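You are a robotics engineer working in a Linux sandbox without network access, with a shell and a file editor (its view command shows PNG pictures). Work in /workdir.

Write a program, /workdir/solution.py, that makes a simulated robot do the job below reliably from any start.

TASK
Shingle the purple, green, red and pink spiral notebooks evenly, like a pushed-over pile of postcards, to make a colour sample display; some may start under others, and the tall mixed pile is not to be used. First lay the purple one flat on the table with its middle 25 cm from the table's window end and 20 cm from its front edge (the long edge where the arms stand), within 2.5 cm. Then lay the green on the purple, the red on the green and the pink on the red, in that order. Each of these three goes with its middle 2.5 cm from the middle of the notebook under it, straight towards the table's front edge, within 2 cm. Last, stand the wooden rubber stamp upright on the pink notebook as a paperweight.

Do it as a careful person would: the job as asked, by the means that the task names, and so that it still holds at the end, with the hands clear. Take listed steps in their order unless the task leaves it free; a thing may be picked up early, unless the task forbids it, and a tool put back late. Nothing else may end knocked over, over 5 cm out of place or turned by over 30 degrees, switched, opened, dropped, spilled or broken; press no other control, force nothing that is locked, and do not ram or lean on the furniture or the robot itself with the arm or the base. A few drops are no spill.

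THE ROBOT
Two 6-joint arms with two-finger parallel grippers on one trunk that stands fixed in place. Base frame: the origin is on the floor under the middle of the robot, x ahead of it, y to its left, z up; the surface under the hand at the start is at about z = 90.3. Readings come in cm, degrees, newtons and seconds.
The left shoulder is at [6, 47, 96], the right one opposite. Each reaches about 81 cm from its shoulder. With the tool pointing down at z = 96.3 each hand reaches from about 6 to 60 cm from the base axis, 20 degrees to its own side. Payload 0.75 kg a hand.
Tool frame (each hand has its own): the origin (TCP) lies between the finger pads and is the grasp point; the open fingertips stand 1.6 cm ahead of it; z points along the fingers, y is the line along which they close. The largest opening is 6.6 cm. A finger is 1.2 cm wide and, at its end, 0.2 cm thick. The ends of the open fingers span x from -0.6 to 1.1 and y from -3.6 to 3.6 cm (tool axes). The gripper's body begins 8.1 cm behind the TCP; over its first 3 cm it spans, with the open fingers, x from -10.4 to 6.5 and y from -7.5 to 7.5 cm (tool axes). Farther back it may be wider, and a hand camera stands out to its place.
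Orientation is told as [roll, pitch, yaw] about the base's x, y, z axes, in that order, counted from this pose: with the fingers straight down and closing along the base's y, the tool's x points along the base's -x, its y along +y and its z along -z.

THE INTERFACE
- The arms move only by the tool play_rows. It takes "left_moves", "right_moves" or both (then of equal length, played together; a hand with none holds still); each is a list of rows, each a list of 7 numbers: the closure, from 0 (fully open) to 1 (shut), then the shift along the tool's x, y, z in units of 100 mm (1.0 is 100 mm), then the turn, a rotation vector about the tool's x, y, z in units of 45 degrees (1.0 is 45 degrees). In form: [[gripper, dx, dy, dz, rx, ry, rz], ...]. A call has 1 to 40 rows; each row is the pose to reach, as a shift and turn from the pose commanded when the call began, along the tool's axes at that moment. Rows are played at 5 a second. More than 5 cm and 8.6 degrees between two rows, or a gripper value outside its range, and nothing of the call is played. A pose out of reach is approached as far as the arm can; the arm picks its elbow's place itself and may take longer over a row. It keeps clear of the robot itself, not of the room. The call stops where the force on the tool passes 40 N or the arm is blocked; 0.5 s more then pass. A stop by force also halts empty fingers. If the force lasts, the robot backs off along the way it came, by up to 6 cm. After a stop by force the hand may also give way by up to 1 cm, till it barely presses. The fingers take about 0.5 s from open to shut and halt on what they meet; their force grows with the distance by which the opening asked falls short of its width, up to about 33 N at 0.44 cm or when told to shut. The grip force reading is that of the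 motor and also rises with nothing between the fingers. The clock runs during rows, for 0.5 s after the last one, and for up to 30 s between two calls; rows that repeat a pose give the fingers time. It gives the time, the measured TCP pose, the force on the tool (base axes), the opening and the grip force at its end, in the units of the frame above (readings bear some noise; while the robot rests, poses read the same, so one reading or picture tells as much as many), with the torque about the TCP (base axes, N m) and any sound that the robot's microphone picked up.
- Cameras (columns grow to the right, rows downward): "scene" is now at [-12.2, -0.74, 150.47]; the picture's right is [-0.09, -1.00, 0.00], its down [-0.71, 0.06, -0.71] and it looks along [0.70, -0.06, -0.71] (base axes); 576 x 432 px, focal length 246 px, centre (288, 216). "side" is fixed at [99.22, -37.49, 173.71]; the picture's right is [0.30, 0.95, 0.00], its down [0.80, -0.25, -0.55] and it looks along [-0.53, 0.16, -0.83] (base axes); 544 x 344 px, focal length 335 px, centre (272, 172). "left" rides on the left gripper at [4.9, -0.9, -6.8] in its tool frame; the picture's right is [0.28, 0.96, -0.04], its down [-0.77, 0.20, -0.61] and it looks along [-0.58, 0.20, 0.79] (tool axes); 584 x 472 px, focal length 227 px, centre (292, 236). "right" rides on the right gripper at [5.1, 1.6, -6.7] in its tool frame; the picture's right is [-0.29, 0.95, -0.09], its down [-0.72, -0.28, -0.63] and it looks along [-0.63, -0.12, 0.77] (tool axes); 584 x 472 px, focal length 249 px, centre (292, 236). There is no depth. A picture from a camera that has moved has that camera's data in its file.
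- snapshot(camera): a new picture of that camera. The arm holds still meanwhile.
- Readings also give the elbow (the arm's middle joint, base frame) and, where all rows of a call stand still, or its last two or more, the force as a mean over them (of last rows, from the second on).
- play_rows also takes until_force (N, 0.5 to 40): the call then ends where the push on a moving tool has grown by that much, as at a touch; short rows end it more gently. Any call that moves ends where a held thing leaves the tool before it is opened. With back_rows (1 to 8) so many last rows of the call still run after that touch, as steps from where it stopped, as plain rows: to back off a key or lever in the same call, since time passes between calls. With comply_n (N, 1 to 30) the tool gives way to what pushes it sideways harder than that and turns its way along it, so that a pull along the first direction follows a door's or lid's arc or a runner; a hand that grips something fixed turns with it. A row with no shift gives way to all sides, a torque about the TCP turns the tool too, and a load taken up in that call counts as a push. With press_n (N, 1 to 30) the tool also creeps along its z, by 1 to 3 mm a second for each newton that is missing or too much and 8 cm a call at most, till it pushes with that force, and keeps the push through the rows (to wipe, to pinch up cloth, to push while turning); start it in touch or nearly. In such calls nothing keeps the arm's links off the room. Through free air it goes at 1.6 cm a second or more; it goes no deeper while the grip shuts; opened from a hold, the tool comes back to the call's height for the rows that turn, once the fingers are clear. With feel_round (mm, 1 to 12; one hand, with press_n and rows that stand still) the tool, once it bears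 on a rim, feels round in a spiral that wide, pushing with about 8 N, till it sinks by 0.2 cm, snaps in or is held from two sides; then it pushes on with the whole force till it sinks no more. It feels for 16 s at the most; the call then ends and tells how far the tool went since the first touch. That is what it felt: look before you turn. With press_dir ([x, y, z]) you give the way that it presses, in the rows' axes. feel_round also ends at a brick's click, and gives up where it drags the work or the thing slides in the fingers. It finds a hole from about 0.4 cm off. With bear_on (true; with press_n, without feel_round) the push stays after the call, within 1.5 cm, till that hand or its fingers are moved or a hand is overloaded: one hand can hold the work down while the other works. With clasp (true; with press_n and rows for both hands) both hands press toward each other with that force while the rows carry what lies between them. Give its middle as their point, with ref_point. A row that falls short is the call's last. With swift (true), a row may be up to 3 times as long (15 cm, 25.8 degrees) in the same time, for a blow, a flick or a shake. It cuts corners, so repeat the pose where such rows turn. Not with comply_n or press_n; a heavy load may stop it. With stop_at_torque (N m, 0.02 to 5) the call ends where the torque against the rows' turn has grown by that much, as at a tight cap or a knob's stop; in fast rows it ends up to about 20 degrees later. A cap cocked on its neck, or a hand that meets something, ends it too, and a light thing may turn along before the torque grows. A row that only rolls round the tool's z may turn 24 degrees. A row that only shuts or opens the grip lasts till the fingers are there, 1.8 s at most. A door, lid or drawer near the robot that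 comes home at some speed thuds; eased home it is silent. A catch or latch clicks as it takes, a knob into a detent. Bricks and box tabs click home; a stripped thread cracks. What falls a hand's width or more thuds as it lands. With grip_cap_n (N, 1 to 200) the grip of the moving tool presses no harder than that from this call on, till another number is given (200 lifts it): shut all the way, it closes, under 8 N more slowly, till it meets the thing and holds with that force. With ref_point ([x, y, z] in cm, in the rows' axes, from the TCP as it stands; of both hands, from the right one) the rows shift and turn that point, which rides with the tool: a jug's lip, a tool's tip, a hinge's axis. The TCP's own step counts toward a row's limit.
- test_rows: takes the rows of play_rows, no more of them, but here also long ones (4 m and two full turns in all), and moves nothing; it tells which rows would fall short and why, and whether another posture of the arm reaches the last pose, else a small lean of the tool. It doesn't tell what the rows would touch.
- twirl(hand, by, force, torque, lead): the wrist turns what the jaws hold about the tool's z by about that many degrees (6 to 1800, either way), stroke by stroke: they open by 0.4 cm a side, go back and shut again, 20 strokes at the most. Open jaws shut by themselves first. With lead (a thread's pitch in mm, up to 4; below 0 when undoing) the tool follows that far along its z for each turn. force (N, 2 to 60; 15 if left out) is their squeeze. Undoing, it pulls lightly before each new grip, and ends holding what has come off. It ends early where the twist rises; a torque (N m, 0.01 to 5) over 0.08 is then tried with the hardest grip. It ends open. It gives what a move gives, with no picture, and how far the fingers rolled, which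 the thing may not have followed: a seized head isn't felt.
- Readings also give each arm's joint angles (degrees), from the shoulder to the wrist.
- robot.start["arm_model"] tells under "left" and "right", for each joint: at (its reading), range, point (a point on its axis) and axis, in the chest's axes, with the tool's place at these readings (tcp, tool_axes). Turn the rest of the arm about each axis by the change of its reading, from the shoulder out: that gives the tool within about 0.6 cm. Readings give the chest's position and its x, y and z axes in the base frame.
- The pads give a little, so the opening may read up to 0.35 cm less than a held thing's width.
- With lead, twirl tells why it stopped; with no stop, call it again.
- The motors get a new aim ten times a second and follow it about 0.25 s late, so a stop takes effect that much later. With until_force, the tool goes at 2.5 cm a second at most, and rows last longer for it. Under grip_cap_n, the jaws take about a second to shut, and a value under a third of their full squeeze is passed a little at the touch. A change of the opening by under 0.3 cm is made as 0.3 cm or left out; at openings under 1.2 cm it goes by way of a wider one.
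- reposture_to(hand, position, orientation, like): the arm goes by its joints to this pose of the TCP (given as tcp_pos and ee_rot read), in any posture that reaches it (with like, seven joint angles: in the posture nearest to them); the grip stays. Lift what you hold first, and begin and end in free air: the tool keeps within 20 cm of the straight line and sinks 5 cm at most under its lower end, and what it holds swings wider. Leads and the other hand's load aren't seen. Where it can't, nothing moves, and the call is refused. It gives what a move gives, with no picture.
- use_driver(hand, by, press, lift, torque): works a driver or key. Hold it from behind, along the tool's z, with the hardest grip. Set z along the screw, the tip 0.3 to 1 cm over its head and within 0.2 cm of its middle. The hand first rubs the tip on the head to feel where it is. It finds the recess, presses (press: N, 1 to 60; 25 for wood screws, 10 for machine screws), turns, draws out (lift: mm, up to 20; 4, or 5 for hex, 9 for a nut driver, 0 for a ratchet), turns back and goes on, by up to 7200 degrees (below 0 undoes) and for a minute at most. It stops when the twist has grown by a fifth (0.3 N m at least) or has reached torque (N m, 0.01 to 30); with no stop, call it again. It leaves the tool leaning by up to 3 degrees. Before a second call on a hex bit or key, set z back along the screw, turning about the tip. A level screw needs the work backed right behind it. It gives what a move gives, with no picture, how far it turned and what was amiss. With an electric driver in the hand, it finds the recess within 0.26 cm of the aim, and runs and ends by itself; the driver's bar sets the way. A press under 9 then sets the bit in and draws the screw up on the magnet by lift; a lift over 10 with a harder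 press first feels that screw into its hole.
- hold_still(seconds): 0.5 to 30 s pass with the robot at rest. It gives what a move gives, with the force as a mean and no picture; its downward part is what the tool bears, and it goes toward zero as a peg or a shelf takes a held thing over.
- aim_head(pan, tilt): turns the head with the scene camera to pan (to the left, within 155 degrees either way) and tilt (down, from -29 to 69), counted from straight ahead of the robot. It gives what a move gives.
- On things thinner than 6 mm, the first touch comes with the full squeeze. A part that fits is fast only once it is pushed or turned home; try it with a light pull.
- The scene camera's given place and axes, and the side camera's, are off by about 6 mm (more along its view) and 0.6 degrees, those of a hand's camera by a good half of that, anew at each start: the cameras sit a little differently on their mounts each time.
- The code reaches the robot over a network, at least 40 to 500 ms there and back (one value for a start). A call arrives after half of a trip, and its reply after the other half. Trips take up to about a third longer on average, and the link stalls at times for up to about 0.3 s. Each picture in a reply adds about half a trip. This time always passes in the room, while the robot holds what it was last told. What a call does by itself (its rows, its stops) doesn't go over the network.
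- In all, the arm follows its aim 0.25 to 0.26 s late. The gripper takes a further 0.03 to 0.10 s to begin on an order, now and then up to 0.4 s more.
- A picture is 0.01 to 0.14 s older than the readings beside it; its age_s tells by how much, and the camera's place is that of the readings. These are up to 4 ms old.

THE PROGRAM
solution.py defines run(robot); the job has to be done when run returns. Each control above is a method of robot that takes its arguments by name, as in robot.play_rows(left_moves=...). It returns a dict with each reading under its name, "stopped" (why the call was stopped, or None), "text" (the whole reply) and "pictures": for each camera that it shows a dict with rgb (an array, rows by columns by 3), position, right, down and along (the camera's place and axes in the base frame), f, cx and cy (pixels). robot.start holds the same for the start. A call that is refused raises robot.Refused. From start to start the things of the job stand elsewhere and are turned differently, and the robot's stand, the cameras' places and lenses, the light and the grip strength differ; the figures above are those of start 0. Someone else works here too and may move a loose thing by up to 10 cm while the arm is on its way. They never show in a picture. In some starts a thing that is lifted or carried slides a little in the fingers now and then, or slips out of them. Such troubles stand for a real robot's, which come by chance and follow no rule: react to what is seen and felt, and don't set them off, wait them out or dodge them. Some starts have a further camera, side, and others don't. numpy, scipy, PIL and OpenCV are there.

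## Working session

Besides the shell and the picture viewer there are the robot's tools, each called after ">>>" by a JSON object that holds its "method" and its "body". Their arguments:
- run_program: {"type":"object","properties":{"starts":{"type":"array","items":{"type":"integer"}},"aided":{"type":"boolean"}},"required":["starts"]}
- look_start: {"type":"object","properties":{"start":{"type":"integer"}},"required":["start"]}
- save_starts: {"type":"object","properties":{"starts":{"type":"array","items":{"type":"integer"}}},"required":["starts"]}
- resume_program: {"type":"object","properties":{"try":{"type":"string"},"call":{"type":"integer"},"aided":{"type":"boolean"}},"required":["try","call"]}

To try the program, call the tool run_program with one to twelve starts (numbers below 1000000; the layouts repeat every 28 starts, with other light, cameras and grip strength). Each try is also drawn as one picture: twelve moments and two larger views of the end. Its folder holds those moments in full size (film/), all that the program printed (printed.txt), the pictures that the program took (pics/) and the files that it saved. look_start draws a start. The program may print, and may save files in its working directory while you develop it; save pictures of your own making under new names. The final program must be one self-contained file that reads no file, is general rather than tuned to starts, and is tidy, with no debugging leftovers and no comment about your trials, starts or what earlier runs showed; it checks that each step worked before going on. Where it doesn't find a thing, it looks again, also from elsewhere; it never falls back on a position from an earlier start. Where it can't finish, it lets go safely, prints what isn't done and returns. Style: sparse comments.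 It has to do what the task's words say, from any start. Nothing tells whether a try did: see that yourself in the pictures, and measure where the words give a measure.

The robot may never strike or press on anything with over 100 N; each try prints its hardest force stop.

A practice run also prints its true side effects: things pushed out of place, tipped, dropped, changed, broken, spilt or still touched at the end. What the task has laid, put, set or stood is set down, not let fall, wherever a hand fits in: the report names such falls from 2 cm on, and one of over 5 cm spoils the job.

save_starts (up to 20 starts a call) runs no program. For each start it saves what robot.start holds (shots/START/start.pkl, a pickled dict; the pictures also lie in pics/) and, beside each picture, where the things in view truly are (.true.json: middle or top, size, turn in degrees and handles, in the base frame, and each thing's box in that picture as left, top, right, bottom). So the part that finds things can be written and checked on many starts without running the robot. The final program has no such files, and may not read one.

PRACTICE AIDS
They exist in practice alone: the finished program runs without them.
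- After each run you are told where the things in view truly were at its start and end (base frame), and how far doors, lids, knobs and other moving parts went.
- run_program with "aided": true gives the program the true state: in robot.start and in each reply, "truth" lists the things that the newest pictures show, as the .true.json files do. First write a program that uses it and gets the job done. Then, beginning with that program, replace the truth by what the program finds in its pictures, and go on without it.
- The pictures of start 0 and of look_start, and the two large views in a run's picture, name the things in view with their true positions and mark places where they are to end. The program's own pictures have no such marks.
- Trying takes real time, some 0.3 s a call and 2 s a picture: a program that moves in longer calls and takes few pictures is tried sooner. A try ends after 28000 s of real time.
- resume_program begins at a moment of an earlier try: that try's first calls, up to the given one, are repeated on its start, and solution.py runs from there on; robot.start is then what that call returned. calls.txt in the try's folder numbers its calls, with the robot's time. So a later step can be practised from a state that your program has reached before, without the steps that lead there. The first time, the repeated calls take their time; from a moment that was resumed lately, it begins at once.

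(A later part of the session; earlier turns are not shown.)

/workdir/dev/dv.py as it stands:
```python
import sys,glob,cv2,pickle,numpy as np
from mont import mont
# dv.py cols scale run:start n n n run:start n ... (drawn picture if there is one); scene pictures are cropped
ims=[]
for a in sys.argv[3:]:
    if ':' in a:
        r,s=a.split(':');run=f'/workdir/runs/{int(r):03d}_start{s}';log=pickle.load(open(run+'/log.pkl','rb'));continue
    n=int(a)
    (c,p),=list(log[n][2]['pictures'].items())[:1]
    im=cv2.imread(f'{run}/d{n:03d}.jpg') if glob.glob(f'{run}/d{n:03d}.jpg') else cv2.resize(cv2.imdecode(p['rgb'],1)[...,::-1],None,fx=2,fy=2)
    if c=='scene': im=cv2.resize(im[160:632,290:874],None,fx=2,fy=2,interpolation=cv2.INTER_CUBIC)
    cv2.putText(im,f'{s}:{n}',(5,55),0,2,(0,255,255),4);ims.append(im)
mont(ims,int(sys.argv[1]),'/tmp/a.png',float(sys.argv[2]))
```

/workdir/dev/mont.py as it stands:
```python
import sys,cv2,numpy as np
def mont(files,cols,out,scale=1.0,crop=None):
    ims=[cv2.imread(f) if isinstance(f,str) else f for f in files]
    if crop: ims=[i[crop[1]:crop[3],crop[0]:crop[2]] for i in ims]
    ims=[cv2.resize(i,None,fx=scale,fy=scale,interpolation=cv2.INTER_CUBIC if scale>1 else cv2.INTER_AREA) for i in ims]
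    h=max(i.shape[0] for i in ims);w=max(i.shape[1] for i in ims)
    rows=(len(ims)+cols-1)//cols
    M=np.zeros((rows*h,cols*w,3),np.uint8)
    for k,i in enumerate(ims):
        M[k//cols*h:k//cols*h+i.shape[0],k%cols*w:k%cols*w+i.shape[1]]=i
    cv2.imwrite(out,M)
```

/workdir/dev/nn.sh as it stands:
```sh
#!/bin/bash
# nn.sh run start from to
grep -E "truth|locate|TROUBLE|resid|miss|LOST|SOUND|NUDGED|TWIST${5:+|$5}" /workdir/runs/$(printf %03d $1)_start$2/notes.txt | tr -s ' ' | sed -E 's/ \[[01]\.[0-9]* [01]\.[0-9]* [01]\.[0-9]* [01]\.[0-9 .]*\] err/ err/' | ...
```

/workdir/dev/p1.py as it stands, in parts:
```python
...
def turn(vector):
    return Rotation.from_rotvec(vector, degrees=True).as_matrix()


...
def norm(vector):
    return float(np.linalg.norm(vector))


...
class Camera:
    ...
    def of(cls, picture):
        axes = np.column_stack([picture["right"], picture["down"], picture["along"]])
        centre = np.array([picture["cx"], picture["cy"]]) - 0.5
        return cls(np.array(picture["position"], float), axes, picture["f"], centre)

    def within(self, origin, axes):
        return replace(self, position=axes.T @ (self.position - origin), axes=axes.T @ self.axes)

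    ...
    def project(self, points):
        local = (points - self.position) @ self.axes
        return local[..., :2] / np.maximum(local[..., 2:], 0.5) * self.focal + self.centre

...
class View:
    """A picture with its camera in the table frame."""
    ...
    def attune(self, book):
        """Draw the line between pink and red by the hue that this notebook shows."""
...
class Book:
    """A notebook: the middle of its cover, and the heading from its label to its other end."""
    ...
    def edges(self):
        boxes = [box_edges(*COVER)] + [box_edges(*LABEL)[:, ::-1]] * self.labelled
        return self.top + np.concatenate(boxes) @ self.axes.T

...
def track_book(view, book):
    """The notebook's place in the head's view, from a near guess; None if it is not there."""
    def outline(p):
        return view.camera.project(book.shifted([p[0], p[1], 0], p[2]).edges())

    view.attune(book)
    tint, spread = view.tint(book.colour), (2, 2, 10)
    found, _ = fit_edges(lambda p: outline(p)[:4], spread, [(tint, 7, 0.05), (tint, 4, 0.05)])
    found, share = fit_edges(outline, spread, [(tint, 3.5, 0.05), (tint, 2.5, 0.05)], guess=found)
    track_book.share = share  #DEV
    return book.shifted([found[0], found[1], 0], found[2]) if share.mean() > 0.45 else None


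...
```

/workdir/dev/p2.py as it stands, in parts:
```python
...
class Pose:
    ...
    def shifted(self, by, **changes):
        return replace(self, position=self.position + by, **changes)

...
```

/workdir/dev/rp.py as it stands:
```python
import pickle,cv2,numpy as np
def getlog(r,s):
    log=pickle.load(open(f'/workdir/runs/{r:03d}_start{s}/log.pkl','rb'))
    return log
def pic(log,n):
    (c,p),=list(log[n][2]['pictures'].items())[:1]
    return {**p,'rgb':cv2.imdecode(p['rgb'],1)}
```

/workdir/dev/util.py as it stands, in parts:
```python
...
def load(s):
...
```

>>> {"method": "run_program", "body": {"starts": [0,1,2,3], "aided": true}}

```text
start 0: the program ran to its end; ended at 501 s after 354 calls; force stops 0; side effects: none; picture: runs/016_start0/film.png
truly, at the start (base frame, cm): spiral notebook middle [39.7, -28.6, 91.5], turned -91.0 degrees; packing table window end top [55.8, -15.6, 90.3], turned -91.0 degrees; spiral notebook middle [41.2, -28.7, 90.7], turned -91.0 degrees; spiral notebook middle [40.0, -1.6, 91.5], turned -91.0 degrees; spiral notebook middle [41.5, -1.3, 90.7], turned -91.0 degrees; rubber stamp middle [63.3, -20.6, 94.2], turned -87.0 degrees; notebook cover middle [40.0, -1.5, 91.9], turned to -0.0 degrees (shut 0.0, open 185.0); notebook cover middle [41.5, -1.5, 91.1], turned to -0.0 degrees (shut 0.0, open 185.0); notebook cover middle [39.7, -28.5, 91.9], turned to -0.0 degrees (shut 0.0, open 185.0); notebook cover middle [41.2, -28.5, 91.1], turned to -0.0 degrees (shut 0.0, open 185.0); tape end middle [38.7, -61.9, 100.9], its own corners [[34.3, -60.6, 99.2], [34.3, -63.0, 99.2], [43.0, -63.1, 102.9], [43.0, -60.7, 102.9]], 100% lying open; tape reel middle [44.0, -62.0, 97.7], turned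 to 0.1 degrees (shut 0.0, open 360.0); tape dispenser middle [42.0, -61.9, 94.9], turned -91.0 degrees; wire nippers middle [61.8, -48.1, 90.8], turned -94.0 degrees; nipper handle middle [60.2, -51.9, 90.8], turned to -0.0 degrees (shut 0.0, open 16.0)
truly, at the end (base frame, cm): spiral notebook middle [47.0, -16.0, 90.7], turned -88.0 degrees; packing table window end top [55.8, -15.6, 90.3], turned -91.0 degrees; spiral notebook middle [45.2, -15.8, 91.5], turned -87.0 degrees; spiral notebook middle [43.2, -15.8, 92.3], turned -88.0 degrees; spiral notebook middle [40.6, -15.5, 93.1], turned -88.0 degrees; rubber stamp middle [41.8, -15.9, 97.4], turned -71.0 degrees; tape end middle [38.7, -61.9, 100.9], its own corners [[34.3, -60.6, 99.2], [34.3, -63.0, 99.2], [43.0, -63.1, 102.9], [43.0, -60.7, 102.9]], 100% lying open; tape reel middle [44.0, -62.0, 97.7], turned to 0.1 degrees (shut 0.0, open 360.0); tape dispenser middle [42.0, -61.9, 94.9], turned -91.0 degrees; notebook cover middle [40.6, -15.6, 93.5], turned to -0.0 degrees (shut 0.0, open 185.0); notebook cover middle [43.2, -15.7, 92.7], turned to -0.0 degrees (shut 0.0, open 185.0); notebook cover middle [45.1, -15.6, 91.9], turned to -0.0 degrees (shut 0.0, open 185.0); wire nippers middle [61.8, -48.1, 90.8], turned -94.0 degrees; nipper handle middle [60.2, -51.9, 90.8], turned to -0.0 degrees (shut 0.0, open 16.0); notebook cover middle [47.0, -15.8, 91.1], turned to -0.0 degrees (shut 0.0, open 185.0)
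truly, parts that move: notebook cover turns from 0 (shut) to 185 (open) degrees: -0 at the start, -0 to -0 on the way, -0 at the end; notebook cover turns from 0 (shut) to 185 (open) degrees: -0 at the start, -0 to -0 on the way, -0 at the end; notebook cover turns from 0 (shut) to 185 (open) degrees: -0 at the start, -0 to -0 on the way, -0 at the end; notebook cover turns from 0 (shut) to 185 (open) degrees: -0 at the start, -0 to -0 on the way, -0 at the end; tape reel turns from 0 (shut) to 360 (open) degrees: 0.1 at the start, 0.1 to 0.1 on the way, 0.1 at the end; nipper handle turns from 0 (shut) to 16 (open) degrees: -0 at the start, -0 to -0 on the way, -0 at the end; notebook cover turns from 0 (shut) to 185 (open) degrees: -0 at the start, -0 to -0 on the way, -0 at the end; notebook cover turns from 0 (shut) to 185 (open) degrees: -0 at the start, -0 to -0 on the way, -0 at the end
Setback: the red notebook has moved
Done.

start 1: the program ran to its end; ended at 506 s after 359 calls; force stops 0; side effects: none; picture: runs/016_start1/film.png
truly, at the start (base frame, cm): spiral notebook middle [38.4, -21.7, 91.6], turned -88.0 degrees; packing table window end top [54.0, -8.1, 90.5], turned -88.0 degrees; spiral notebook middle [39.9, -21.7, 90.8], turned -88.0 degrees; spiral notebook middle [37.6, 5.3, 91.6], turned -88.0 degrees; spiral notebook middle [39.1, 5.7, 90.8], turned -88.0 degrees; rubber stamp middle [58.8, -10.6, 94.4], turned -28.0 degrees; notebook cover middle [38.4, -21.6, 92.0], turned to -0.0 degrees (shut 0.0, open 185.0); notebook cover middle [37.6, 5.4, 92.0], turned to -0.0 degrees (shut 0.0, open 185.0); notebook cover middle [39.9, -21.5, 91.2], turned to -0.0 degrees (shut 0.0, open 185.0); notebook cover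 middle [39.1, 5.5, 91.2], turned to -0.0 degrees (shut 0.0, open 185.0); tape end middle [38.6, -55.0, 101.0], its own corners [[34.2, -53.9, 99.3], [34.3, -56.3, 99.3], [43.0, -56.1, 103.0], [42.9, -53.7, 103.0]], 100% lying open; tape reel middle [44.0, -54.9, 97.8], turned to 0.1 degrees (shut 0.0, open 360.0); tape dispenser middle [42.0, -54.9, 95.1], turned -89.0 degrees; wire nippers middle [64.9, -40.1, 91.0], turned -119.0 degrees; nipper handle middle [61.8, -42.8, 91.0], turned to -0.0 degrees (shut 0.0, open 16.0)
truly, at the end (base frame, cm): spiral notebook middle [46.4, -9.0, 90.8], turned -85.0 degrees; packing table window end top [54.0, -8.1, 90.5], turned -88.0 degrees; spiral notebook middle [44.3, -8.8, 91.6], turned -81.0 degrees; spiral notebook middle [42.0, -9.3, 92.4], turned -89.0 degrees; spiral notebook middle [40.1, -9.0, 93.2], turned -81.0 degrees; rubber stamp middle [41.1, -9.5, 97.5], turned -15.0 degrees; tape end middle [38.6, -55.0, 101.0], its own corners [[34.2, -53.9, 99.3], [34.3, -56.3, 99.3], [43.0, -56.1, 103.0], [42.9, -53.7, 103.0]], 100% lying open; tape reel middle [44.0, -54.9, 97.8], turned to 0.1 degrees (shut 0.0, open 360.0); tape dispenser middle [42.0, -54.9, 95.1], turned -89.0 degrees; nipper handle middle [61.8, -42.8, 91.0], turned to -0.0 degrees (shut 0.0, open 16.0); notebook cover middle [40.1, -9.1, 93.6], turned to -0.0 degrees (shut 0.0, open 185.0); wire nippers middle [64.9, -40.1, 91.0], turned -119.0 degrees; notebook cover middle [42.0, -9.2, 92.8], turned to -0.0 degrees (shut 0.0, open 185.0); notebook cover middle [65.1, -57.1, 95.2], turned to -0.0 degrees (shut 0.0, open 185.0); spiral notebook middle [65.1, -57.0, 94.8], turned -82.0 degrees; notebook cover middle [65.0, -57.6, 94.4], turned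 to -0.0 degrees (shut 0.0, open 185.0)
truly, parts that move: notebook cover turns from 0 (shut) to 185 (open) degrees: -0 at the start, -0 to -0 on the way, -0 at the end; notebook cover turns from 0 (shut) to 185 (open) degrees: -0 at the start, -0 to -0 on the way, -0 at the end; notebook cover turns from 0 (shut) to 185 (open) degrees: -0 at the start, -0 to -0 on the way, -0 at the end; notebook cover turns from 0 (shut) to 185 (open) degrees: -0 at the start, -0 to -0 on the way, -0 at the end; tape reel turns from 0 (shut) to 360 (open) degrees: 0.1 at the start, 0.1 to 0.1 on the way, 0.1 at the end; nipper handle turns from 0 (shut) to 16 (open) degrees: -0 at the start, -0 to -0 on the way, -0 at the end; notebook cover turns from 0 (shut) to 185 (open) degrees: -0 at the start, -0 to -0 on the way, -0 at the end; notebook cover turns from 0 (shut) to 185 (open) degrees: -0 at the start, -0 to -0 on the way, -0 at the end
Done.

start 2: the program ran to its end; ended at 571 s after 341 calls; force stops 0; side effects: none; picture: runs/016_start2/film.png
truly, at the start (base frame, cm): spiral notebook middle [34.7, -21.6, 91.6], turned -92.0 degrees; packing table window end top [51.1, -9.0, 90.4], turned -92.0 degrees; spiral notebook middle [36.2, -21.7, 90.8], turned -92.0 degrees; spiral notebook middle [35.7, 5.4, 91.6], turned -92.0 degrees; spiral notebook middle [37.2, 5.7, 90.8], turned -92.0 degrees; rubber stamp middle [60.8, -31.5, 94.3], turned -70.0 degrees; notebook cover middle [34.7, -21.4, 92.0], turned to -0.0 degrees (shut 0.0, open 185.0); notebook cover middle [36.2, -21.5, 91.2], turned to -0.0 degrees (shut 0.0, open 185.0); notebook cover middle [35.7, 5.6, 92.0], turned to -0.0 degrees (shut 0.0, open 185.0); notebook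 cover middle [37.2, 5.5, 91.2], turned to -0.0 degrees (shut 0.0, open 185.0); tape end middle [32.7, -54.8, 101.0], its own corners [[28.4, -53.4, 99.3], [28.3, -55.8, 99.3], [37.0, -56.2, 103.0], [37.1, -53.8, 103.0]], 100% lying open; tape reel middle [38.1, -55.0, 97.8], turned to 0.1 degrees (shut 0.0, open 360.0); nipper handle middle [53.3, -44.0, 90.9], turned to -0.0 degrees (shut 0.0, open 16.0); wire nippers middle [56.9, -42.0, 90.9], turned -132.0 degrees; tape dispenser middle [36.1, -54.9, 95.0], turned -92.0 degrees; spiral notebook middle [59.0, -58.5, 94.8], turned -86.0 degrees
truly, at the end (base frame, cm): spiral notebook middle [42.6, -8.7, 90.8], turned -92.0 degrees; packing table window end top [51.1, -9.0, 90.4], turned -92.0 degrees; spiral notebook middle [39.4, -8.6, 91.6], turned -83.0 degrees; spiral notebook middle [38.0, -7.3, 92.4], turned -93.0 degrees; spiral notebook middle [35.9, -7.0, 93.2], turned -92.0 degrees; rubber stamp middle [37.0, -7.7, 97.5], turned -35.0 degrees; tape end middle [32.7, -54.8, 101.0], its own corners [[28.4, -53.4, 99.3], [28.3, -55.8, 99.3], [37.0, -56.2, 103.0], [37.1, -53.8, 103.0]], 100% lying open; tape reel middle [38.1, -55.0, 97.8], turned to 0.1 degrees (shut 0.0, open 360.0); tape dispenser middle [36.1, -54.9, 95.0], turned -92.0 degrees; nipper handle middle [53.3, -44.0, 90.9], turned to -0.0 degrees (shut 0.0, open 16.0); wire nippers middle [56.9, -42.0, 90.9], turned -132.0 degrees; notebook cover middle [59.0, -58.7, 95.2], turned to -0.0 degrees (shut 0.0, open 185.0); spiral notebook middle [59.0, -58.5, 94.8], turned -86.0 degrees; notebook cover middle [58.8, -59.2, 94.4], turned to -0.0 degrees (shut 0.0, open 185.0); spiral notebook middle [58.8, -59.3, 94.0], turned -85.0 degrees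; notebook cover middle [58.8, -59.0, 93.6], turned to -0.0 degrees (shut 0.0, open 185.0)
truly, parts that move: notebook cover turns from 0 (shut) to 185 (open) degrees: -0 at the start, -0 to -0 on the way, -0 at the end; notebook cover turns from 0 (shut) to 185 (open) degrees: -0 at the start, -0 to -0 on the way, -0 at the end; notebook cover turns from 0 (shut) to 185 (open) degrees: -0 at the start, -0 to -0 on the way, -0 at the end; notebook cover turns from 0 (shut) to 185 (open) degrees: -0 at the start, -0 to -0 on the way, -0 at the end; tape reel turns from 0 (shut) to 360 (open) degrees: 0.1 at the start, 0.1 to 0.1 on the way, 0.1 at the end; nipper handle turns from 0 (shut) to 16 (open) degrees: -0 at the start, -0 to -0 on the way, -0 at the end; notebook cover turns from 0 (shut) to 185 (open) degrees: -0 at the start, -0 to -0 on the way, -0 at the end; notebook cover turns from 0 (shut) to 185 (open) degrees: -0 at the start, -0 to -0 on the way, -0 at the end
Done.

start 3: the program ran to its end; ended at 497 s after 325 calls; force stops 0; side effects: none; picture: runs/016_start3/film.png
truly, at the start (base frame, cm): spiral notebook middle [35.1, -28.2, 90.9], turned -92.0 degrees; packing table window end top [51.6, -15.7, 89.7], turned -92.0 degrees; spiral notebook middle [36.6, -28.2, 90.1], turned -92.0 degrees; spiral notebook middle [36.2, -1.2, 90.9], turned -92.0 degrees; spiral notebook middle [37.7, -0.9, 90.1], turned -92.0 degrees; rubber stamp middle [56.4, -21.2, 93.6], turned -64.0 degrees; notebook cover middle [35.1, -28.0, 91.3], turned to -0.0 degrees (shut 0.0, open 185.0); notebook cover middle [36.6, -28.1, 90.5], turned to -0.0 degrees (shut 0.0, open 185.0); tape end middle [33.1, -61.4, 100.3], its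 own corners [[28.8, -60.0, 98.6], [28.7, -62.4, 98.6], [37.3, -62.8, 102.3], [37.4, -60.4, 102.3]], 100% lying open; tape reel middle [38.5, -61.6, 97.1], turned to 0.1 degrees (shut 0.0, open 360.0); tape dispenser middle [36.5, -61.5, 94.3], turned -93.0 degrees; notebook cover middle [36.2, -1.0, 91.3], turned to -0.0 degrees (shut 0.0, open 185.0); notebook cover middle [37.7, -1.1, 90.5], turned to -0.0 degrees (shut 0.0, open 185.0); wire nippers middle [55.7, -52.2, 90.2], turned -110.0 degrees; nipper handle middle [53.1, -55.4, 90.2], turned to -0.0 degrees (shut 0.0, open 16.0)
truly, at the end (base frame, cm): spiral notebook middle [43.5, -15.6, 90.1], turned -90.0 degrees; packing table window end top [51.6, -15.7, 89.7], turned -92.0 degrees; spiral notebook middle [41.1, -15.1, 90.9], turned -88.0 degrees; spiral notebook middle [38.8, -15.2, 91.7], turned -90.0 degrees; spiral notebook middle [36.2, -15.2, 92.4], turned -92.0 degrees; rubber stamp middle [38.5, -15.7, 96.8], turned -47.0 degrees; tape end middle [33.1, -61.4, 100.3], its own corners [[28.8, -60.0, 98.6], [28.7, -62.4, 98.6], [37.3, -62.8, 102.3], [37.4, -60.4, 102.3]], 100% lying open; tape reel middle [38.5, -61.6, 97.1], turned to 0.1 degrees (shut 0.0, open 360.0); tape dispenser middle [36.5, -61.5, 94.3], turned -93.0 degrees; notebook cover middle [36.2, -15.4, 92.8], turned to -0.0 degrees (shut 0.0, open 185.0); nipper handle middle [53.1, -55.4, 90.2], turned to -0.0 degrees (shut 0.0, open 16.0); wire nippers middle [55.7, -52.2, 90.2], turned -110.0 degrees; notebook cover middle [38.8, -15.1, 92.1], turned to -0.0 degrees (shut 0.0, open 185.0); notebook cover middle [41.1, -14.9, 91.3], turned to -0.0 degrees (shut 0.0, open 185.0); notebook cover middle [43.5, -15.4, 90.5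], turned to -0.0 degrees (shut 0.0, open 185.0); notebook cover middle [59.4, -65.3, 94.4], turned to -0.0 degrees (shut 0.0, open 185.0)
truly, parts that move: notebook cover turns from 0 (shut) to 185 (open) degrees: -0 at the start, -0 to -0 on the way, -0 at the end; notebook cover turns from 0 (shut) to 185 (open) degrees: -0 at the start, -0 to -0 on the way, -0 at the end; tape reel turns from 0 (shut) to 360 (open) degrees: 0.1 at the start, 0.1 to 0.1 on the way, 0.1 at the end; notebook cover turns from 0 (shut) to 185 (open) degrees: -0 at the start, -0 to -0 on the way, -0 at the end; notebook cover turns from 0 (shut) to 185 (open) degrees: -0 at the start, -0 to -0 on the way, -0 at the end; nipper handle turns from 0 (shut) to 16 (open) degrees: -0 at the start, -0 to -0 on the way, -0 at the end; notebook cover turns from 0 (shut) to 185 (open) degrees: -0 at the start, -0 to -0 on the way, -0 at the end; notebook cover turns from 0 (shut) to 185 (open) degrees: -0 at the start, -0 to -0 on the way, -0 at the end
Done.
```

```bash
cd /workdir/dev && python3 fin.py 16; for s in 0 1 2 3; do echo "== $s"; grep -E "TWIST|NUDGED|aim|miss|TROUBLE|LOST|SOUND" /workdir/runs/016_start$s/notes.txt | tr -s ' ' | sed -E 's/ F \[.*//' | awk '{k=$3 $4; if ($3=="miss" && seen[$4]) next; if ($3=="miss") seen[$4]=1; if ($3=="NUDGED"||$3=="TWIST") delete seen; print}' | grep -vE "miss \w+ \[ ?(-?[0-9]{2}|-?[4-9])" | cut -c1-90; done
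```

```text
16 0 (-0.8 -0.5 y3 t0) (0.7 0.2 y4 t0) (0.5 -0.0 y3 t0) (-0.1 0.3 y3 t0) stamp [ 1.2 -0.4  4.3] 0
16 1 (0.4 -0.7 y3 t0) (0.4 0.3 y7 t0) (0.2 -0.4 y-1 t0) (0.6 0.4 y7 t0) stamp [ 1.  -0.5  4.3] 0
16 2 (-0.5 -0.0 y0 t0) (-0.7 -0.0 y9 t0) (1.1 1.2 y-1 t0) (0.4 0.2 y0 t0) stamp [ 1.1 -0.7  4.3] 0
16 3 (-0.1 -0.2 y2 t0) (0.1 0.4 y4 t0) (0.2 -0.2 y2 t0) (-0.1 -0.1 y0 t0) stamp [ 2.3 -0.4  4.4] 0
[0.14, 0.05, 2.91] [0.49, 0.43, 2.85]
== 0
55 77s TWIST injected purple (-1.3, 0)
67 95s miss purple [0.72 0.45 0. ] 3.21
86 126s TWIST injected green (0, 1.9)
98 144s miss green [-0.78 -1.62 0. ] 2.7
114 163s NUDGED right tip [ 17.53 -21.56 1.2 ]
114 163s aim [ 17.55 -21.6 1.1 ]
122 171s miss green [-0.55 1.43 0. ] 2.9
140 191s NUDGED right tip [ 17.25 -29.11 1.16]
140 191s aim [ 17.31 -29.15 1.1 ]
148 199s miss green [-0.5 -0.2 0. ] 3.53
203 286s TWIST 3.08
203 286s TWIST injected red (1.9, 0)
216 306s miss red [-2. 0.14 0. ] 0.78
235 327s NUDGED right tip [ 20.89 -25.38 1.94]
235 327s aim [ 20.81 -25.39 1.9 ]
243 336s miss red [1.54 0.21 0. ] 1.34
257 352s NUDGED right tip [ 8.79 -25.34 0.65]
257 352s aim [ 8.86 -25.45 0.6 ]
264 360s miss red [-0.58 0.07 0. ] 3.54
285 393s unmoved LOST red [ 15.33 -25.33 2.4 ] 3.47 [1. 0.75 0. 0.75 1. 0.1 0. 0. ] err [0
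286 396s TWIST injected pink (1.5, 1.5)
292 405s TROUBLE the red notebook has moved
295 410s miss red [-0.58 0.08 0. ] 3.52
328 463s miss pink [0.16 0.06 0. ] 3.42
== 1
55 80s TWIST injected purple (1.5, 1.5)
69 101s miss purple [-1.64 -0.96 0. ] 3.74
103 152s TWIST injected green (0, -1.9)
116 172s miss green [-0.02 2.34 0. ] 3.8
135 194s NUDGED right tip [ 17.52 -29.07 1.18]
135 194s aim [ 17.5 -29.04 1.1 ]
143 202s miss green [ 0.35 -0.23 0. ] 9.67
157 219s NUDGED right tip [ 11.56 -25. 0.54]
157 219s aim [ 11.58 -24.95 0.6 ]
165 227s miss green [-0.4 -0.22 0. ] 7.29
219 316s TWIST injected red (-1.3, 0)
231 335s miss red [1.79 0.05 0. ] 3.88
244 352s NUDGED right tip [ 9.35 -24.92 0.62]
244 352s aim [ 9.32 -25.02 0.6 ]
251 359s miss red [-0.27 0.45 0. ] -0.74
272 392s TWIST injected pink (1.9, 0)
284 412s miss pink [-1.5 -0.02 0. ] 3.12
302 433s NUDGED right tip [ 19.25 -25.33 2.73]
302 433s aim [ 19.19 -25.39 2.7 ]
310 441s miss pink [1.51 0.04 0. ] 4.91
324 458s NUDGED right tip [ 7.1 -25.53 0.49]
324 458s aim [ 7.24 -25.46 0.6 ]
331 466s miss pink [-0.72 -0.05 0. ] 7.12
== 2
46 81s SOUND ['heard: thud']
60 105s TWIST injected purple (-1.3, 0)
73 126s miss purple [0.56 0.11 0. ] -0.66
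95 164s TWIST injected green (0, -1.9)
108 185s miss green [-0.31 2.08 0. ] 0.81
125 208s NUDGED right tip [ 17.33 -29.07 1.14]
125 208s aim [ 17.25 -28.96 1.1 ]
132 216s miss green [ 0.23 -0.33 0. ] 8.95
163 275s TWIST injected red (1.5, 1.5)
175 296s miss red [-1.46 -1.39 0. ] -0.13
191 317s NUDGED right tip [ 20.34 -23.44 2.01]
191 317s aim [ 20.25 -23.38 1.9 ]
199 327s miss red [ 1.12 -1.07 0. ] 0.85
214 347s NUDGED right tip [ 8.35 -23.68 0.58]
214 347s aim [ 8.3 -23.7 0.6]
222 357s miss red [-0.64 -0.96 0. ] -0.56
247 399s TWIST injected pink (0, 1.9)
271 446s miss red [-0.72 -0.64 0. ] -1.4
303 505s unmoved LOST red [ 14.73 -23.83 2.4 ] 0.14 [0.8 0.65 0. 0.95 1. 0. 0. 0. ] err [-
314 525s miss pink [-0.25 0.11 0. ] 1.11
== 3
42 66s TWIST injected purple (1.5, 1.5)
57 88s miss purple [-1.56 -1.28 0. ] 3.52
91 143s TWIST injected green (0, 1.9)
104 164s miss green [-0.25 -1.71 0. ] 3.33
120 184s NUDGED right tip [ 17.55 -21.54 1.17]
120 184s aim [ 17.59 -21.6 1.1 ]
127 192s miss green [-0.07 1.31 0. ] 2.61
143 212s NUDGED right tip [ 17.4 -29.12 1.04]
143 212s aim [ 17.41 -29.15 1.1 ]
150 219s miss green [ 0.06 -0.41 0. ] 4.61
210 319s TWIST injected red (-1.3, 0)
222 338s miss red [1.41 0.26 0. ] 3.5
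235 356s NUDGED right tip [ 8.71 -25.16 0.66]
235 356s aim [ 8.74 -25.3 0.6 ]
242 364s miss red [-0.29 0.32 0. ] 2.94
264 407s unmoved LOST red [ 15.07 -25.33 2.4 ] 3.03 [1. 0.75 0. 0.7 1. 0.1 0. 0. ] err [-0
264 407s TWIST injected pink (0, -1.9)
275 427s miss pink [0.25 2.14 0. ] 3.56
291 447s NUDGED right tip [ 12.34 -29.11 2.74]
291 447s aim [ 12.33 -29.18 2.7 ]
299 456s miss pink [0.09 0.36 0. ] -0.37
```

```bash
cd /workdir/dev && ./nn.sh 16 2 30 75 "shut|carried|down|under|held" | grep -v locate; echo; ./nn.sh 16 2 240 315 "shut|carried|down|under|held" | grep -v locate; python3 dv.py 3 0.4 16:0 285 16:2 246 303
```

```text
40 67s truth s[ 2.8 -38.9 1.2] y0 t0 s[ 8.3 -38.2 0.4] y0 t0
46 81s SOUND ['heard: thud']
49 85s truth s[ 2.3 -47.3 0.4] y-1 t0
56 98s under right tip [ -1.76 -47.38 0.97] F [ -6.5 8.4 -10.3] open 5.04
57 100s shut right tip [ -1.99 -47.46 2.8 ] F [ 2.1 3.5 -12.9] open 0.69
59 105s carried right tip [ -0.57 -24.98 4.77] F [ 0.2 -13.9 2.8] open 0.69
60 105s truth s[ 3.8 -25. 4.4] y0 t10
60 105s held purple [ 4. -25.01 4.35] -0.16 err [ 0.22 -0.02 -0.45] -0.28
60 105s resid right [ 0.25 -0.13 0. ] -1.49
60 105s TWIST injected purple (-1.3, 0)
68 116s down right tip [ 13.89 -24.84 5.52] F [0.7 3.2 5.3] open 0.69
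73 126s truth s[ 19.5 -25. 0.4] y0 t0
73 126s miss purple [0.56 0.11 0. ] -0.66

243 393s under right tip [ -1.19 -12.13 0.91] F [ 0.3 -2.7 -7.9] open 5.01
244 395s shut right tip [ -1.59 -12.01 3.13] F [ 2.6 -1.6 -7.9] open 0.69
246 399s carried right tip [ -0.62 -24.07 7.26] F [-1.4 17.3 -6.3] open 0.69
247 399s truth s[ 3.9 -24. 6.6] y-2 t10
247 399s held pink [ 4.38 -24.34 6.91] -3.39 err [ 0.44 -0.35 -0.09] -1.51
247 399s resid right [ 0.67 -0.15 0. ] -1.87
247 399s TWIST injected pink (0, 1.9)
254 408s down right tip [ 7.53 -21.92 7.89] F [ 0.5 -0.4 4.3] open 0.69
259 420s truth s[ 12.4 -21.6 2.8] y0 t0
267 437s truth s[ 14.9 -23.8 2.6] y-2 t14
271 446s truth s[ 15. -24.1 2. ] y-1 t0 s[ 9.6 -18.4 2. ] y4 t25
271 446s miss red [-0.72 -0.64 0. ] -1.4
276 457s truth s[ 9.6 -18.3 1.6] y5 t17
280 465s truth s[ 5.3 -16.5 0.4] y14 t0
280 465s miss red [-0.53 -0.94 0. ] 0.1
289 483s truth s[ 3. -15. 0.4] y5 t0
289 483s miss red [-0.53 -0.94 0. ] 0.14
298 498s under right tip [ -1.11 -15.74 0.56] F [ 1. -3.4 -7.6] open 5.01
299 500s shut right tip [ -1.49 -15.61 2.56] F [ 1.8 -0.8 -7.4] open 0.69
302 505s carried right tip [ -0.4 -23.59 6.97] F [-1.3 16.8 -6.5] open 0.69
303 505s truth s[ 3.9 -23.6 6.4] y-1 t10
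303 505s unmoved LOST red [ 14.73 -23.83 2.4 ] 0.14 err [-0.12 0.05 0. ] 1.02
303 505s held pink [ 4.61 -23.84 6.59] 178.14 err [ 0.68 -0.25 -0.21] -0.98
303 505s resid right [ 0.68 -0.23 0. ] -1.57
309 513s down right tip [ 7.5 -23.77 7.91] F [ 0. -3.5 3.7] open 0.69
314 525s truth s[ 12.6 -23.7 2.8] y0 t0
314 525s miss pink [-0.25 0.11 0. ] 1.11Traceback (most recent call last):
  File "/workdir/dev/dv.py", line 9, in <module>
    (c,p),=list(log[n][2]['pictures'].items())[:1]
    ^^^^^^
ValueError: not enough values to unpack (expected 1, got 0)
```

View /tmp/a.png

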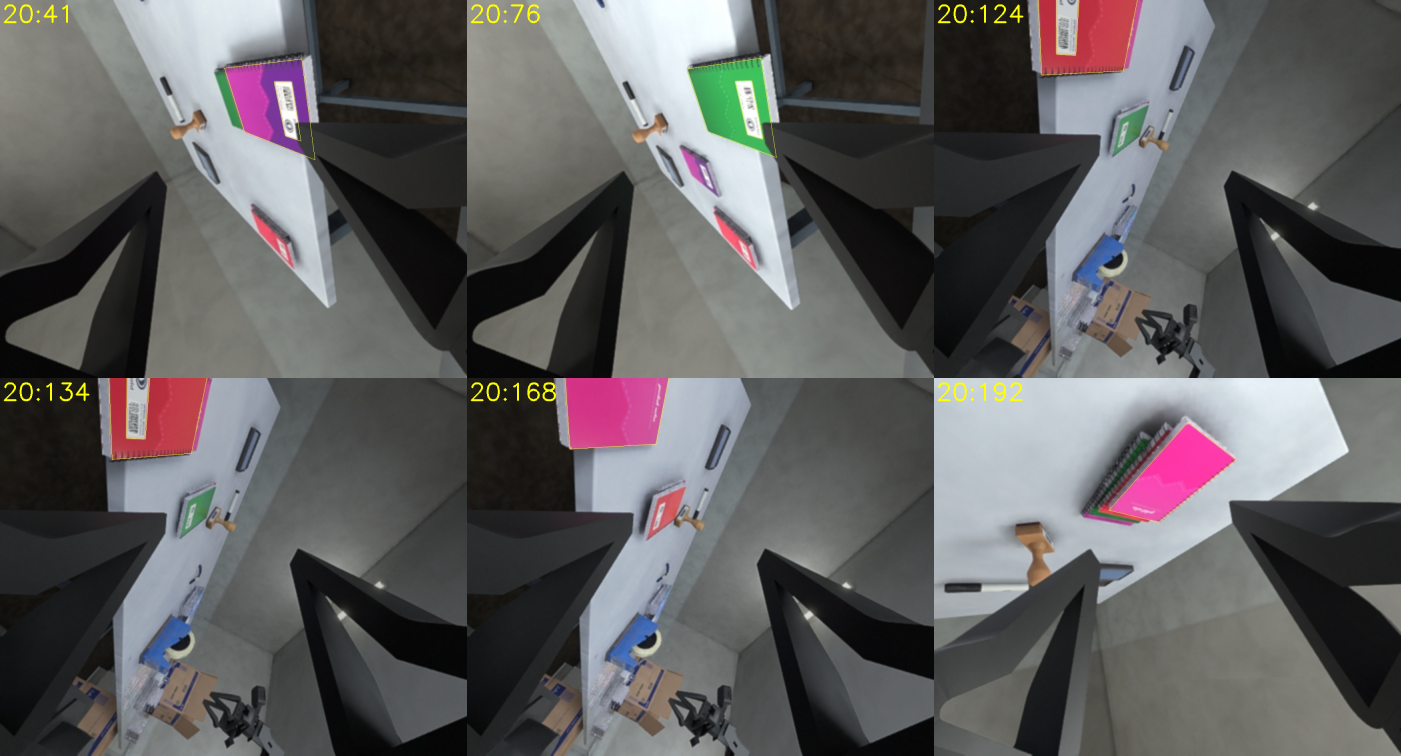

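```bash
cd /workdir/dev && awk '$1>=259 && $1<=271' /workdir/runs/016_start2/notes.txt | tr -s ' ' | cut -c1-150; echo; awk '$1>=1 && $1<=50' /workdir/runs/016_start2/notes.txt | grep -vE "bias|mount" | tr -s ' ' | cut -c1-130;  python3 dv.py 3 0.4 16:0 285 16:2 259 303
```

```text
259 420s truth s[ 12.4 -21.6 2.8] y0 t0
261 425s mount left [-0.12 -0.15 -0.49] [0. 0.42 0.08 0.17 0.5 1. ]
266 437s pressed right tip [ 14.16 -19.73 2.77] F [2.5 4.5 8.8] open 0.0
267 437s truth s[ 14.9 -23.8 2.6] y-2 t14
267 437s track pink [ 13.91 -21.74 0.8 ] 185.63 [1. 0.5 0. 0.45] err [-2.28 3.19 -0.8 ] -2.49
268 441s dragged right tip [ 4.2 -13.74 -0.14] F [ -1. -21.6 7.5] open 0.0
271 446s truth s[ 15. -24.1 2. ] y-1 t0 s[ 9.6 -18.4 2. ] y4 t25
271 446s strip green 1.44 0.98
271 446s locate red [ 14.92 -24.14 2.4 ] -1.4 [0.45 1. 0.8 0.2 1. 1. 1. 0. ] err [-0.04 -0.05 0. ] -0.52
271 446s locate pink [ 10.98 -18.65 0.8 ] 183.89 [0.35 1. 0.35 1. ] err [ 1.34 -0.27 -1.6 ] -0.23
271 446s miss red [-0.72 -0.64 0. ] -1.4

4 6s table [24.65 17.15 90. ] [ 0. 0. -1.7]
5 6s beneath {'purple': 'green', 'red': 'pink'}
5 6s locate purple [ 11.91 -38.37 1.6 ] -0.85 [1. 1. 1. 0.95 1. 1. 1. 1. ] err [-0.16 -0.17 0. ] -0.98
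7 11s align right purple [ 0.5 0.67 -0.23 2.93 -0. -1.5 ] [1. 1. 1. 1. 1. 1. 1. 1.]
7 11s table [24.7 17.17 89.93] [ 0. 0. -1.7]
9 14s locate purple [ 11.93 -38.41 1.6 ] -1.07 [1. 1. 1. 0.9 1. 1. 1. 1. ] err [-0.15 -0.22 0. ] -1.19
9 14s patch [ 19.69 -35.04 0.8 ] 0.4
11 18s align right purple [ 0.53 0.65 -0.31 3.11 -0.16 -1.66] [1. 1. 1. 1. 1. 1. 1. 1.]
13 23s pressed right tip [ 14.16 -38.23 1.63] F [ 0.7 1.7 10.2] open 0.0
14 23s track purple [ 11.97 -38.26 1.6 ] 0.55 [0.5 0.55 1. 1. 1. 1. 1. 1. ] err [-0.11 -0.06 0. ] 0.43
15 25s dragged right tip [ 11.65 -38.3 1.61] F [13.8 7.9 8.9] open 0.0
18 30s truth s[ 9.5 -38.6 1.2] y0 t0 s[ 11.6 -38.2 0.4] y0 t0
18 30s locate purple [ 9.36 -38.74 1.6 ] -0.67 [1. 1. 1. 1. 1. 1. 1. 1.] err [-0.13 -0.15 0. ] -0.79
18 30s patch [ 17.29 -35.78 0.8 ] 1.2
21 35s align right purple [-0.02 -0.12 -0.03 0.12 0.17 0.21] [1. 1. 1. 1. 1. 1. 1. 1.]
24 41s pressed right tip [ 11.51 -38.56 1.61] F [1.3 1.3 9.6] open 0.0
25 41s track purple [ 9.39 -38.67 1.6 ] -0.13 [0.55 0.6 1. 1. 1. 1. 1. 1. ] err [-0.1 -0.18 0. ] -0.25
26 44s dragged right tip [ 8.59 -38.42 1.59] F [13.3 8.8 9.8] open 0.0
29 48s truth s[ 6.1 -38.8 1.2] y0 t0
29 48s locate purple [ 5.88 -39.03 1.6 ] -0.46 [1. 1. 1. 1. 1. 1. 1. 1.] err [-0.21 -0.21 0. ] -0.58
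29 48s patch [ 15.39 -38.09 0.8 ] 4.4
32 53s align right purple [-0.12 -0.08 -0.09 0.25 -0.23 0.49] [1. 1. 1. 1. 1. 1. 1. 1.]
35 60s pressed right tip [ 15.76 -37.79 0.74] F [4.2 3. 9.7] open 0.0
36 60s track purple [ 5.89 -39.01 1.6 ] -0.4 [0.9 1. 1. 1. 1. 1. 1. 1. ] err [-0.2 -0.19 0. ] -0.52
37 62s dragged right tip [ 12.9 -37.61 0.72] F [13.4 8. 9. ] open 0.0
40 67s truth s[ 2.8 -38.9 1.2] y0 t0 s[ 8.3 -38.2 0.4] y0 t0
40 67s locate purple [ 3.09 -39.46 0.8 ] -1.17 [0.85 1. 1. 0.9 1. 1. 1. 1. ] err [ 0.29 -0.52 -0.8 ] -1.29
44 78s pressed right tip [ 3.14 -39.46 1.54] F [0.7 2.4 9.4] open 0.0
45 78s track purple [ 3.11 -39.29 0.8 ] -0.02 [0.65 0.25 1. 1. 1. 1. 1. 1. ] err [ 0.31 -0.35 -0.8 ] -0.14
46 81s SOUND ['heard: thud']
46 81s dragged right tip [ 2.97 -47.75 0.75] F [ 8.1 11.5 4.1] open 0.0
49 85s truth s[ 2.3 -47.3 0.4] y-1 t0
49 85s locate purple [ 2.15 -47.46 0.8 ] -0.18 [0. 1. 1. 0.95 1. 1. 1. 1. ] err [-0.16 -0.19 0. ] 0.7
49 85s locate green [ 8.15 -38.41 0.8 ] -0.09 [0.2 1. 1. 1. 1. 1. 1. 1. ] err [-0.13 -0.08 0. ] -0.22
```

View /tmp/a.png

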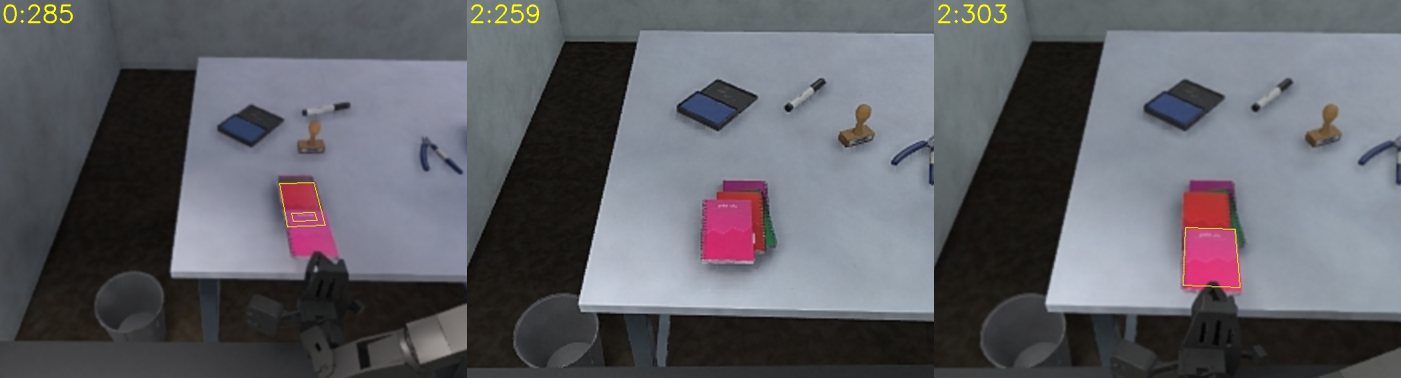

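```bash
cd /workdir/dev && cat t26.py; cat t27.py; python3 t26.py 16:2:259:pink 16:0:285:red
```

```text
from p2 import *
from rp import *
from mont import mont
import sys
ims=[]
for a in sys.argv[1:]:
    r,s,n,c=a.split(':');r,s,n=int(r),int(s),int(n);log=getlog(r,s);fr=find_table(pic(log,4),90.);p=pic(log,n);v=View(p['rgb'],Camera.of(p).within(*fr))
    pts=grid((0,34,-40,-10),1.6,.12)[::-1,::-1];S=lambda im:v.camera.sample(im,pts)
    hue,ch=v.hue_and_chroma
    g=lambda x:cv2.cvtColor((x.clip(0,1)*255).astype(np.uint8),cv2.COLOR_GRAY2BGR)
    row=[S(v.rgb).astype(np.uint8)[...,::-1].copy(),g(S(v.mask(c))),g(S(v.paleness))]
    b=find_book(v,c,1.6);row.append(g(S(v.tint(c))));print(a,b,find_book.score,track_book.share,v.hues['red'])
    if b:
        for e in b.edges():
            q=((pts[0,0]-e)[:,1::-1]/.12).astype(int).tolist();cv2.line(row[0],q[0],q[1],(0,255,255),1)
    ims+=row
mont(ims,4,'/tmp/a.png',1.0)
# find_book on all logged head looks against truth
from p2 import *
from rp import *
import glob,re,sys,time
from multiprocessing import Pool
np.set_printoptions(precision=2,suppress=True,linewidth=220)
def one(d):
    cv2.setNumThreads(1)
    r,s=map(int,re.findall(r'\d+',d));log=getlog(r,s);out=[]
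    tr=log[0][2]['truth'];tab=[t for t in tr if 'table' in t['name']][0];zt=tab['top'][2]
    top=sorted([t for t in tr if t['name']=='spiral notebook' and zt+.7<t['centre'][2]<zt+2],key=lambda t:t['centre'][1])
    v=np.array(top[1]['centre'])-top[0]['centre'];v[2]=0;v/=norm(v);u=np.array([v[1],-v[0],0]);O=np.array(tab['top'])-28*u+25*v;R=np.column_stack([u,v,Z]);yaw=np.degrees(np.arctan2(u[1],u[0]))
    fr=find_table(pic(log,4),zt);done=set();last=-99
    for l in open(d+'/notes.txt'):
        m=re.match(r'(\d+) \d+s (locate|stamp \[)',l)
        if m and 'scene' in log[int(m[1])][2]['pictures'] and m[1] not in done:
            done.add(m[1]);n=int(m[1])
            if n-last<15: continue
            last=n
            p=pic(log,n);v=View(p['rgb'],Camera.of(p).within(*fr))
            T=[(R.T@(t['centre']-O)+.4*Z,wrap(t['yaw']-yaw+90,180)) for t in log[n][2]['truth'] if t['name']=='spiral notebook']
            for c in ORDER:
                b=find_book(v,c,1.6);e=(np.nan,np.nan)
                if b:
                    t=min(T,key=lambda t:norm(v.camera.behind(b.top,t[0][2])-t[0])-.3*t[0][2]);e=norm(v.camera.behind(b.top,t[0][2])-t[0]),wrap(b.heading-t[1],180)
                out.append((s,n,ORDER.index(c),find_book.score,*e,find_book.blank if b else 0))
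    return out
A=np.array(sum(Pool(4).map(one,sorted(sum([glob.glob(g) for g in sys.argv[1:]],[]))),[]),float)
F=A[~np.isnan(A[:,4])];N=A[np.isnan(A[:,4])]
for c in range(4):
    f=F[F[:,2]==c];print(ORDER[c],len(f),'low found',np.sort(f[:,3])[:6],'high not',np.sort(N[N[:,2]==c][:,3])[-6:],'labelled',np.percentile(f[:,6],[0,5,50,95,100]))
print(F[(F[:,4]>1)|(abs(F[:,5])>4)][:30])
16:2:259:pink Book(colour='pink', top=array([ 13.39717341, -21.78781133,   1.6       ]), heading=np.float64(179.3443942203911), labelled=False, slope=0.0) 0.7948852 [1. 1. 0. 0.] (np.float32(351.07483), 373)
16:0:285:red Book(colour='red', top=array([ 20.25707117, -25.38656771,   1.6       ]), heading=np.float64(0.5548925473279722), labelled=False, slope=0.0) 0.62007207 [0.   0.85 1.   0.75] (np.float32(343.11514), 373)
```

View /tmp/a.png

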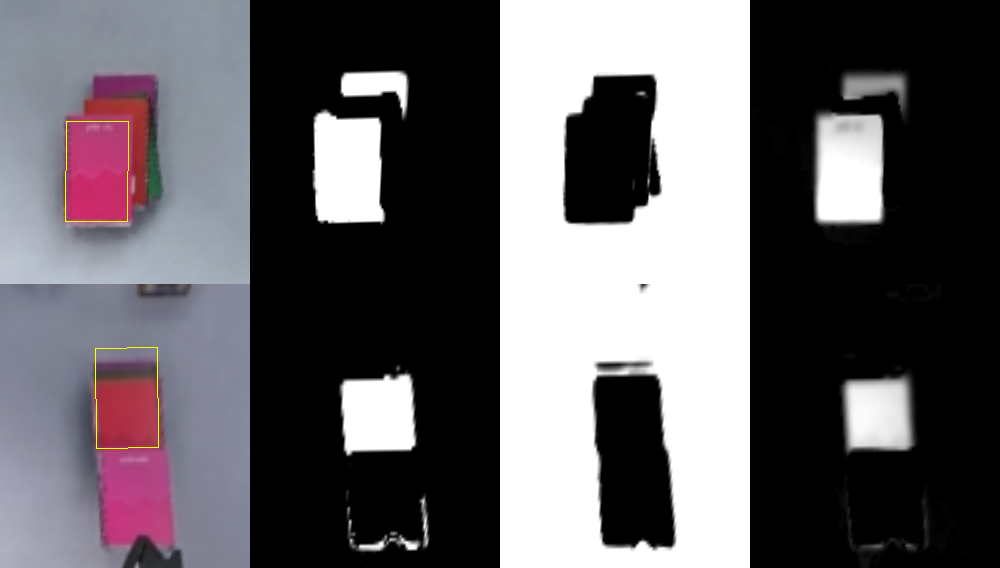

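```bash
cd /workdir/dev && python3 - <<'E'
import json,glob,numpy as np
S=[]
for f in glob.glob('/workdir/shots/*/pics/*scene*.true.json'):
    t=json.load(open(f));t=t if isinstance(t,list) else t.get('things',t)
    S+=[tuple(x['size']) for x in t if x['name'] in('spiral notebook','rubber stamp')]
import collections;print(collections.Counter(S).most_common(12))
E
cat > t30.py <<'E'
# replay track_book on logged head looks; error against truth by tag and colour
from p2 import *
from rp import *
import glob,re,sys,collections
from multiprocessing import Pool
np.set_printoptions(precision=2,suppress=True,linewidth=220)
def one(d):
    cv2.setNumThreads(1)
    r,s=map(int,re.findall(r'\d+',d));log=getlog(r,s);out=[];fr=None
    for l in open(d+'/notes.txt'):
        m=re.match(r'\d+ \d+s table \[(.*?)\] \[(.*?)\]',l)
        if m: fr=np.array(m[1].split(),float),turn(np.array(m[2].split(),float))
        m=re.match(r'(\d+) \d+s (locate|track|unmoved)( LOST)? (\w+) \[(.*?)\] (\S+) \[(.*?)\] err \[(.*?)\] (\S+)',l)
        if m and 'scene' in log[int(m[1])][2]['pictures']:
            top,err=np.array(m[5].split(),float),np.array(m[8].split(),float)
            if norm(err)>1 or abs(err[2])>.4: continue
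            p=pic(log,int(m[1]));v=View(p['rgb'],Camera.of(p).within(*fr))
            b=Book(m[4],top+[.3,-.2,0],float(m[6])+2,len(m[7].split())>4);f=track_book(v,b)
            e=f.top-top+err if f else np.full(3,np.nan)
            out.append((m[2],m[4],r,s,int(m[1]),*err[:2],float(m[9]),*e[:2],f.heading-float(m[6])+float(m[9]) if f else np.nan,np.mean(np.array(m[7].split(),float)),track_book.share.mean()))
    A=np.array([o[5:] for o in out]);loc=np.array([o[0]=='locate' for o in out]);mean=np.nanmean(A[loc,:6],0)
    return [(*o[:5],*(np.array(o[5:11])-mean),*o[11:]) for o in out],mean
R=Pool(4).map(one,sorted(sum([glob.glob(f'/workdir/runs/{int(r):03d}_*') for r in sys.argv[1:]],[])))
print('per start mean',np.mean([r[1] for r in R],0),np.std([r[1] for r in R],0))
G=collections.defaultdict(list)
for r in R:
    for o in r[0]: G[o[:2]].append(o[5:])
for k in sorted(G):
    A=np.array(G[k]);print(*k,len(A),'lost',np.isnan(A[:,3]).sum(),np.nanmean(A[:,:6],0),np.nanstd(A[:,:6],0),'min share',A[:,6:].min(0))
E
python3 - <<'E'
s=open('/workdir/dev/p1.py').read()
s=s.replace('''        return view.camera.project(book.shifted([p[0], p[1], 0], p[2]).edges())

    view.attune(book)
    tint, spread = view.tint(book.colour), (2, 2, 10)
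''','''        moved = book.shifted([p[0], p[1], 0], p[2])
        return view.camera.project(moved.top + (1 + p[3]) * (moved.edges() - moved.top))

    view.attune(book)
    tint, spread = view.tint(book.colour), (2, 2, 10, 0.01)
''')
s=s.replace("found[2]) if share.mean() > 0.45 else None","found[2]) if fits else None")
s=s.replace('''    track_book.share = share  #DEV
''','''    track_book.share = share  #DEV
    fits = max(share.mean(), share[:4].mean()) > 0.45 and abs(found[3]) < 0.12
''')
open('/workdir/dev/p1.py','w').write(s)
E
time python3 t30.py 14 15 16
```

```text
[((8.0, 12.4, 0.7), 167), ((6.2, 3.0, 7.8), 40)]
per start mean [-0.05 -0.07  0.02  0.05 -0.06  0.04] [0.12 0.22 0.22 0.15 0.21 0.21]
locate green 114 lost 0 [-0.03  0.06 -0.02 -0.09  0.05  0.02] [0.14 0.08 0.49 0.13 0.09 0.46] min share [0.88 0.98]
locate pink 66 lost 0 [ 0.02 -0.27  0.15  0.06 -0.26 -0.04] [0.11 0.11 0.72 0.1  0.1  0.42] min share [0.6  0.84]
locate purple 106 lost 0 [0.02 0.03 0.05 0.01 0.03 0.03] [0.11 0.15 0.48 0.11 0.15 0.36] min share [0.84 0.88]
locate red 114 lost 0 [ 0.    0.07 -0.11  0.04  0.07 -0.03] [0.08 0.11 0.48 0.08 0.11 0.43] min share [0.68 0.75]
track green 17 lost 0 [ 0.    0.07  0.2   0.02  0.01 -0.29] [0.11 0.11 0.6  0.1  0.14 0.51] min share [0.81 0.86]
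track pink 17 lost 0 [-0.07 -0.21  0.12 -0.01 -0.24 -0.12] [0.1  0.16 0.5  0.09 0.12 0.55] min share [0.66 0.74]
track purple 48 lost 0 [-0.01  0.06  0.32 -0.01  0.02  0.  ] [0.1  0.17 0.6  0.1  0.17 0.5 ] min share [0.81 0.83]
track red 48 lost 0 [-0.04  0.11  0.29  0.02  0.09  0.13] [0.06 0.15 0.71 0.07 0.13 0.54] min share [0.73 0.85]
unmoved green 22 lost 0 [ 0.01  0.07  0.15 -0.06  0.06  0.24] [0.15 0.07 0.88 0.12 0.08 0.96] min share [0.53 0.52]
unmoved pink 21 lost 0 [ 0.06 -0.3  -0.02  0.09 -0.29 -0.13] [0.09 0.09 0.81 0.08 0.07 0.33] min share [0.61 0.61]
unmoved purple 24 lost 0 [ 0.06  0.03 -0.03  0.04  0.04  0.01] [0.11 0.11 0.34 0.11 0.11 0.34] min share [0.97 0.97]
unmoved red 19 lost 0 [ 0.23  0.07 -0.14  0.22  0.08 -0.48] [0.33 0.09 1.83 0.31 0.09 1.82] min share [0.43 0.41]
real	0m22.427s
user	0m41.:00s
sys	0m0.513s
```

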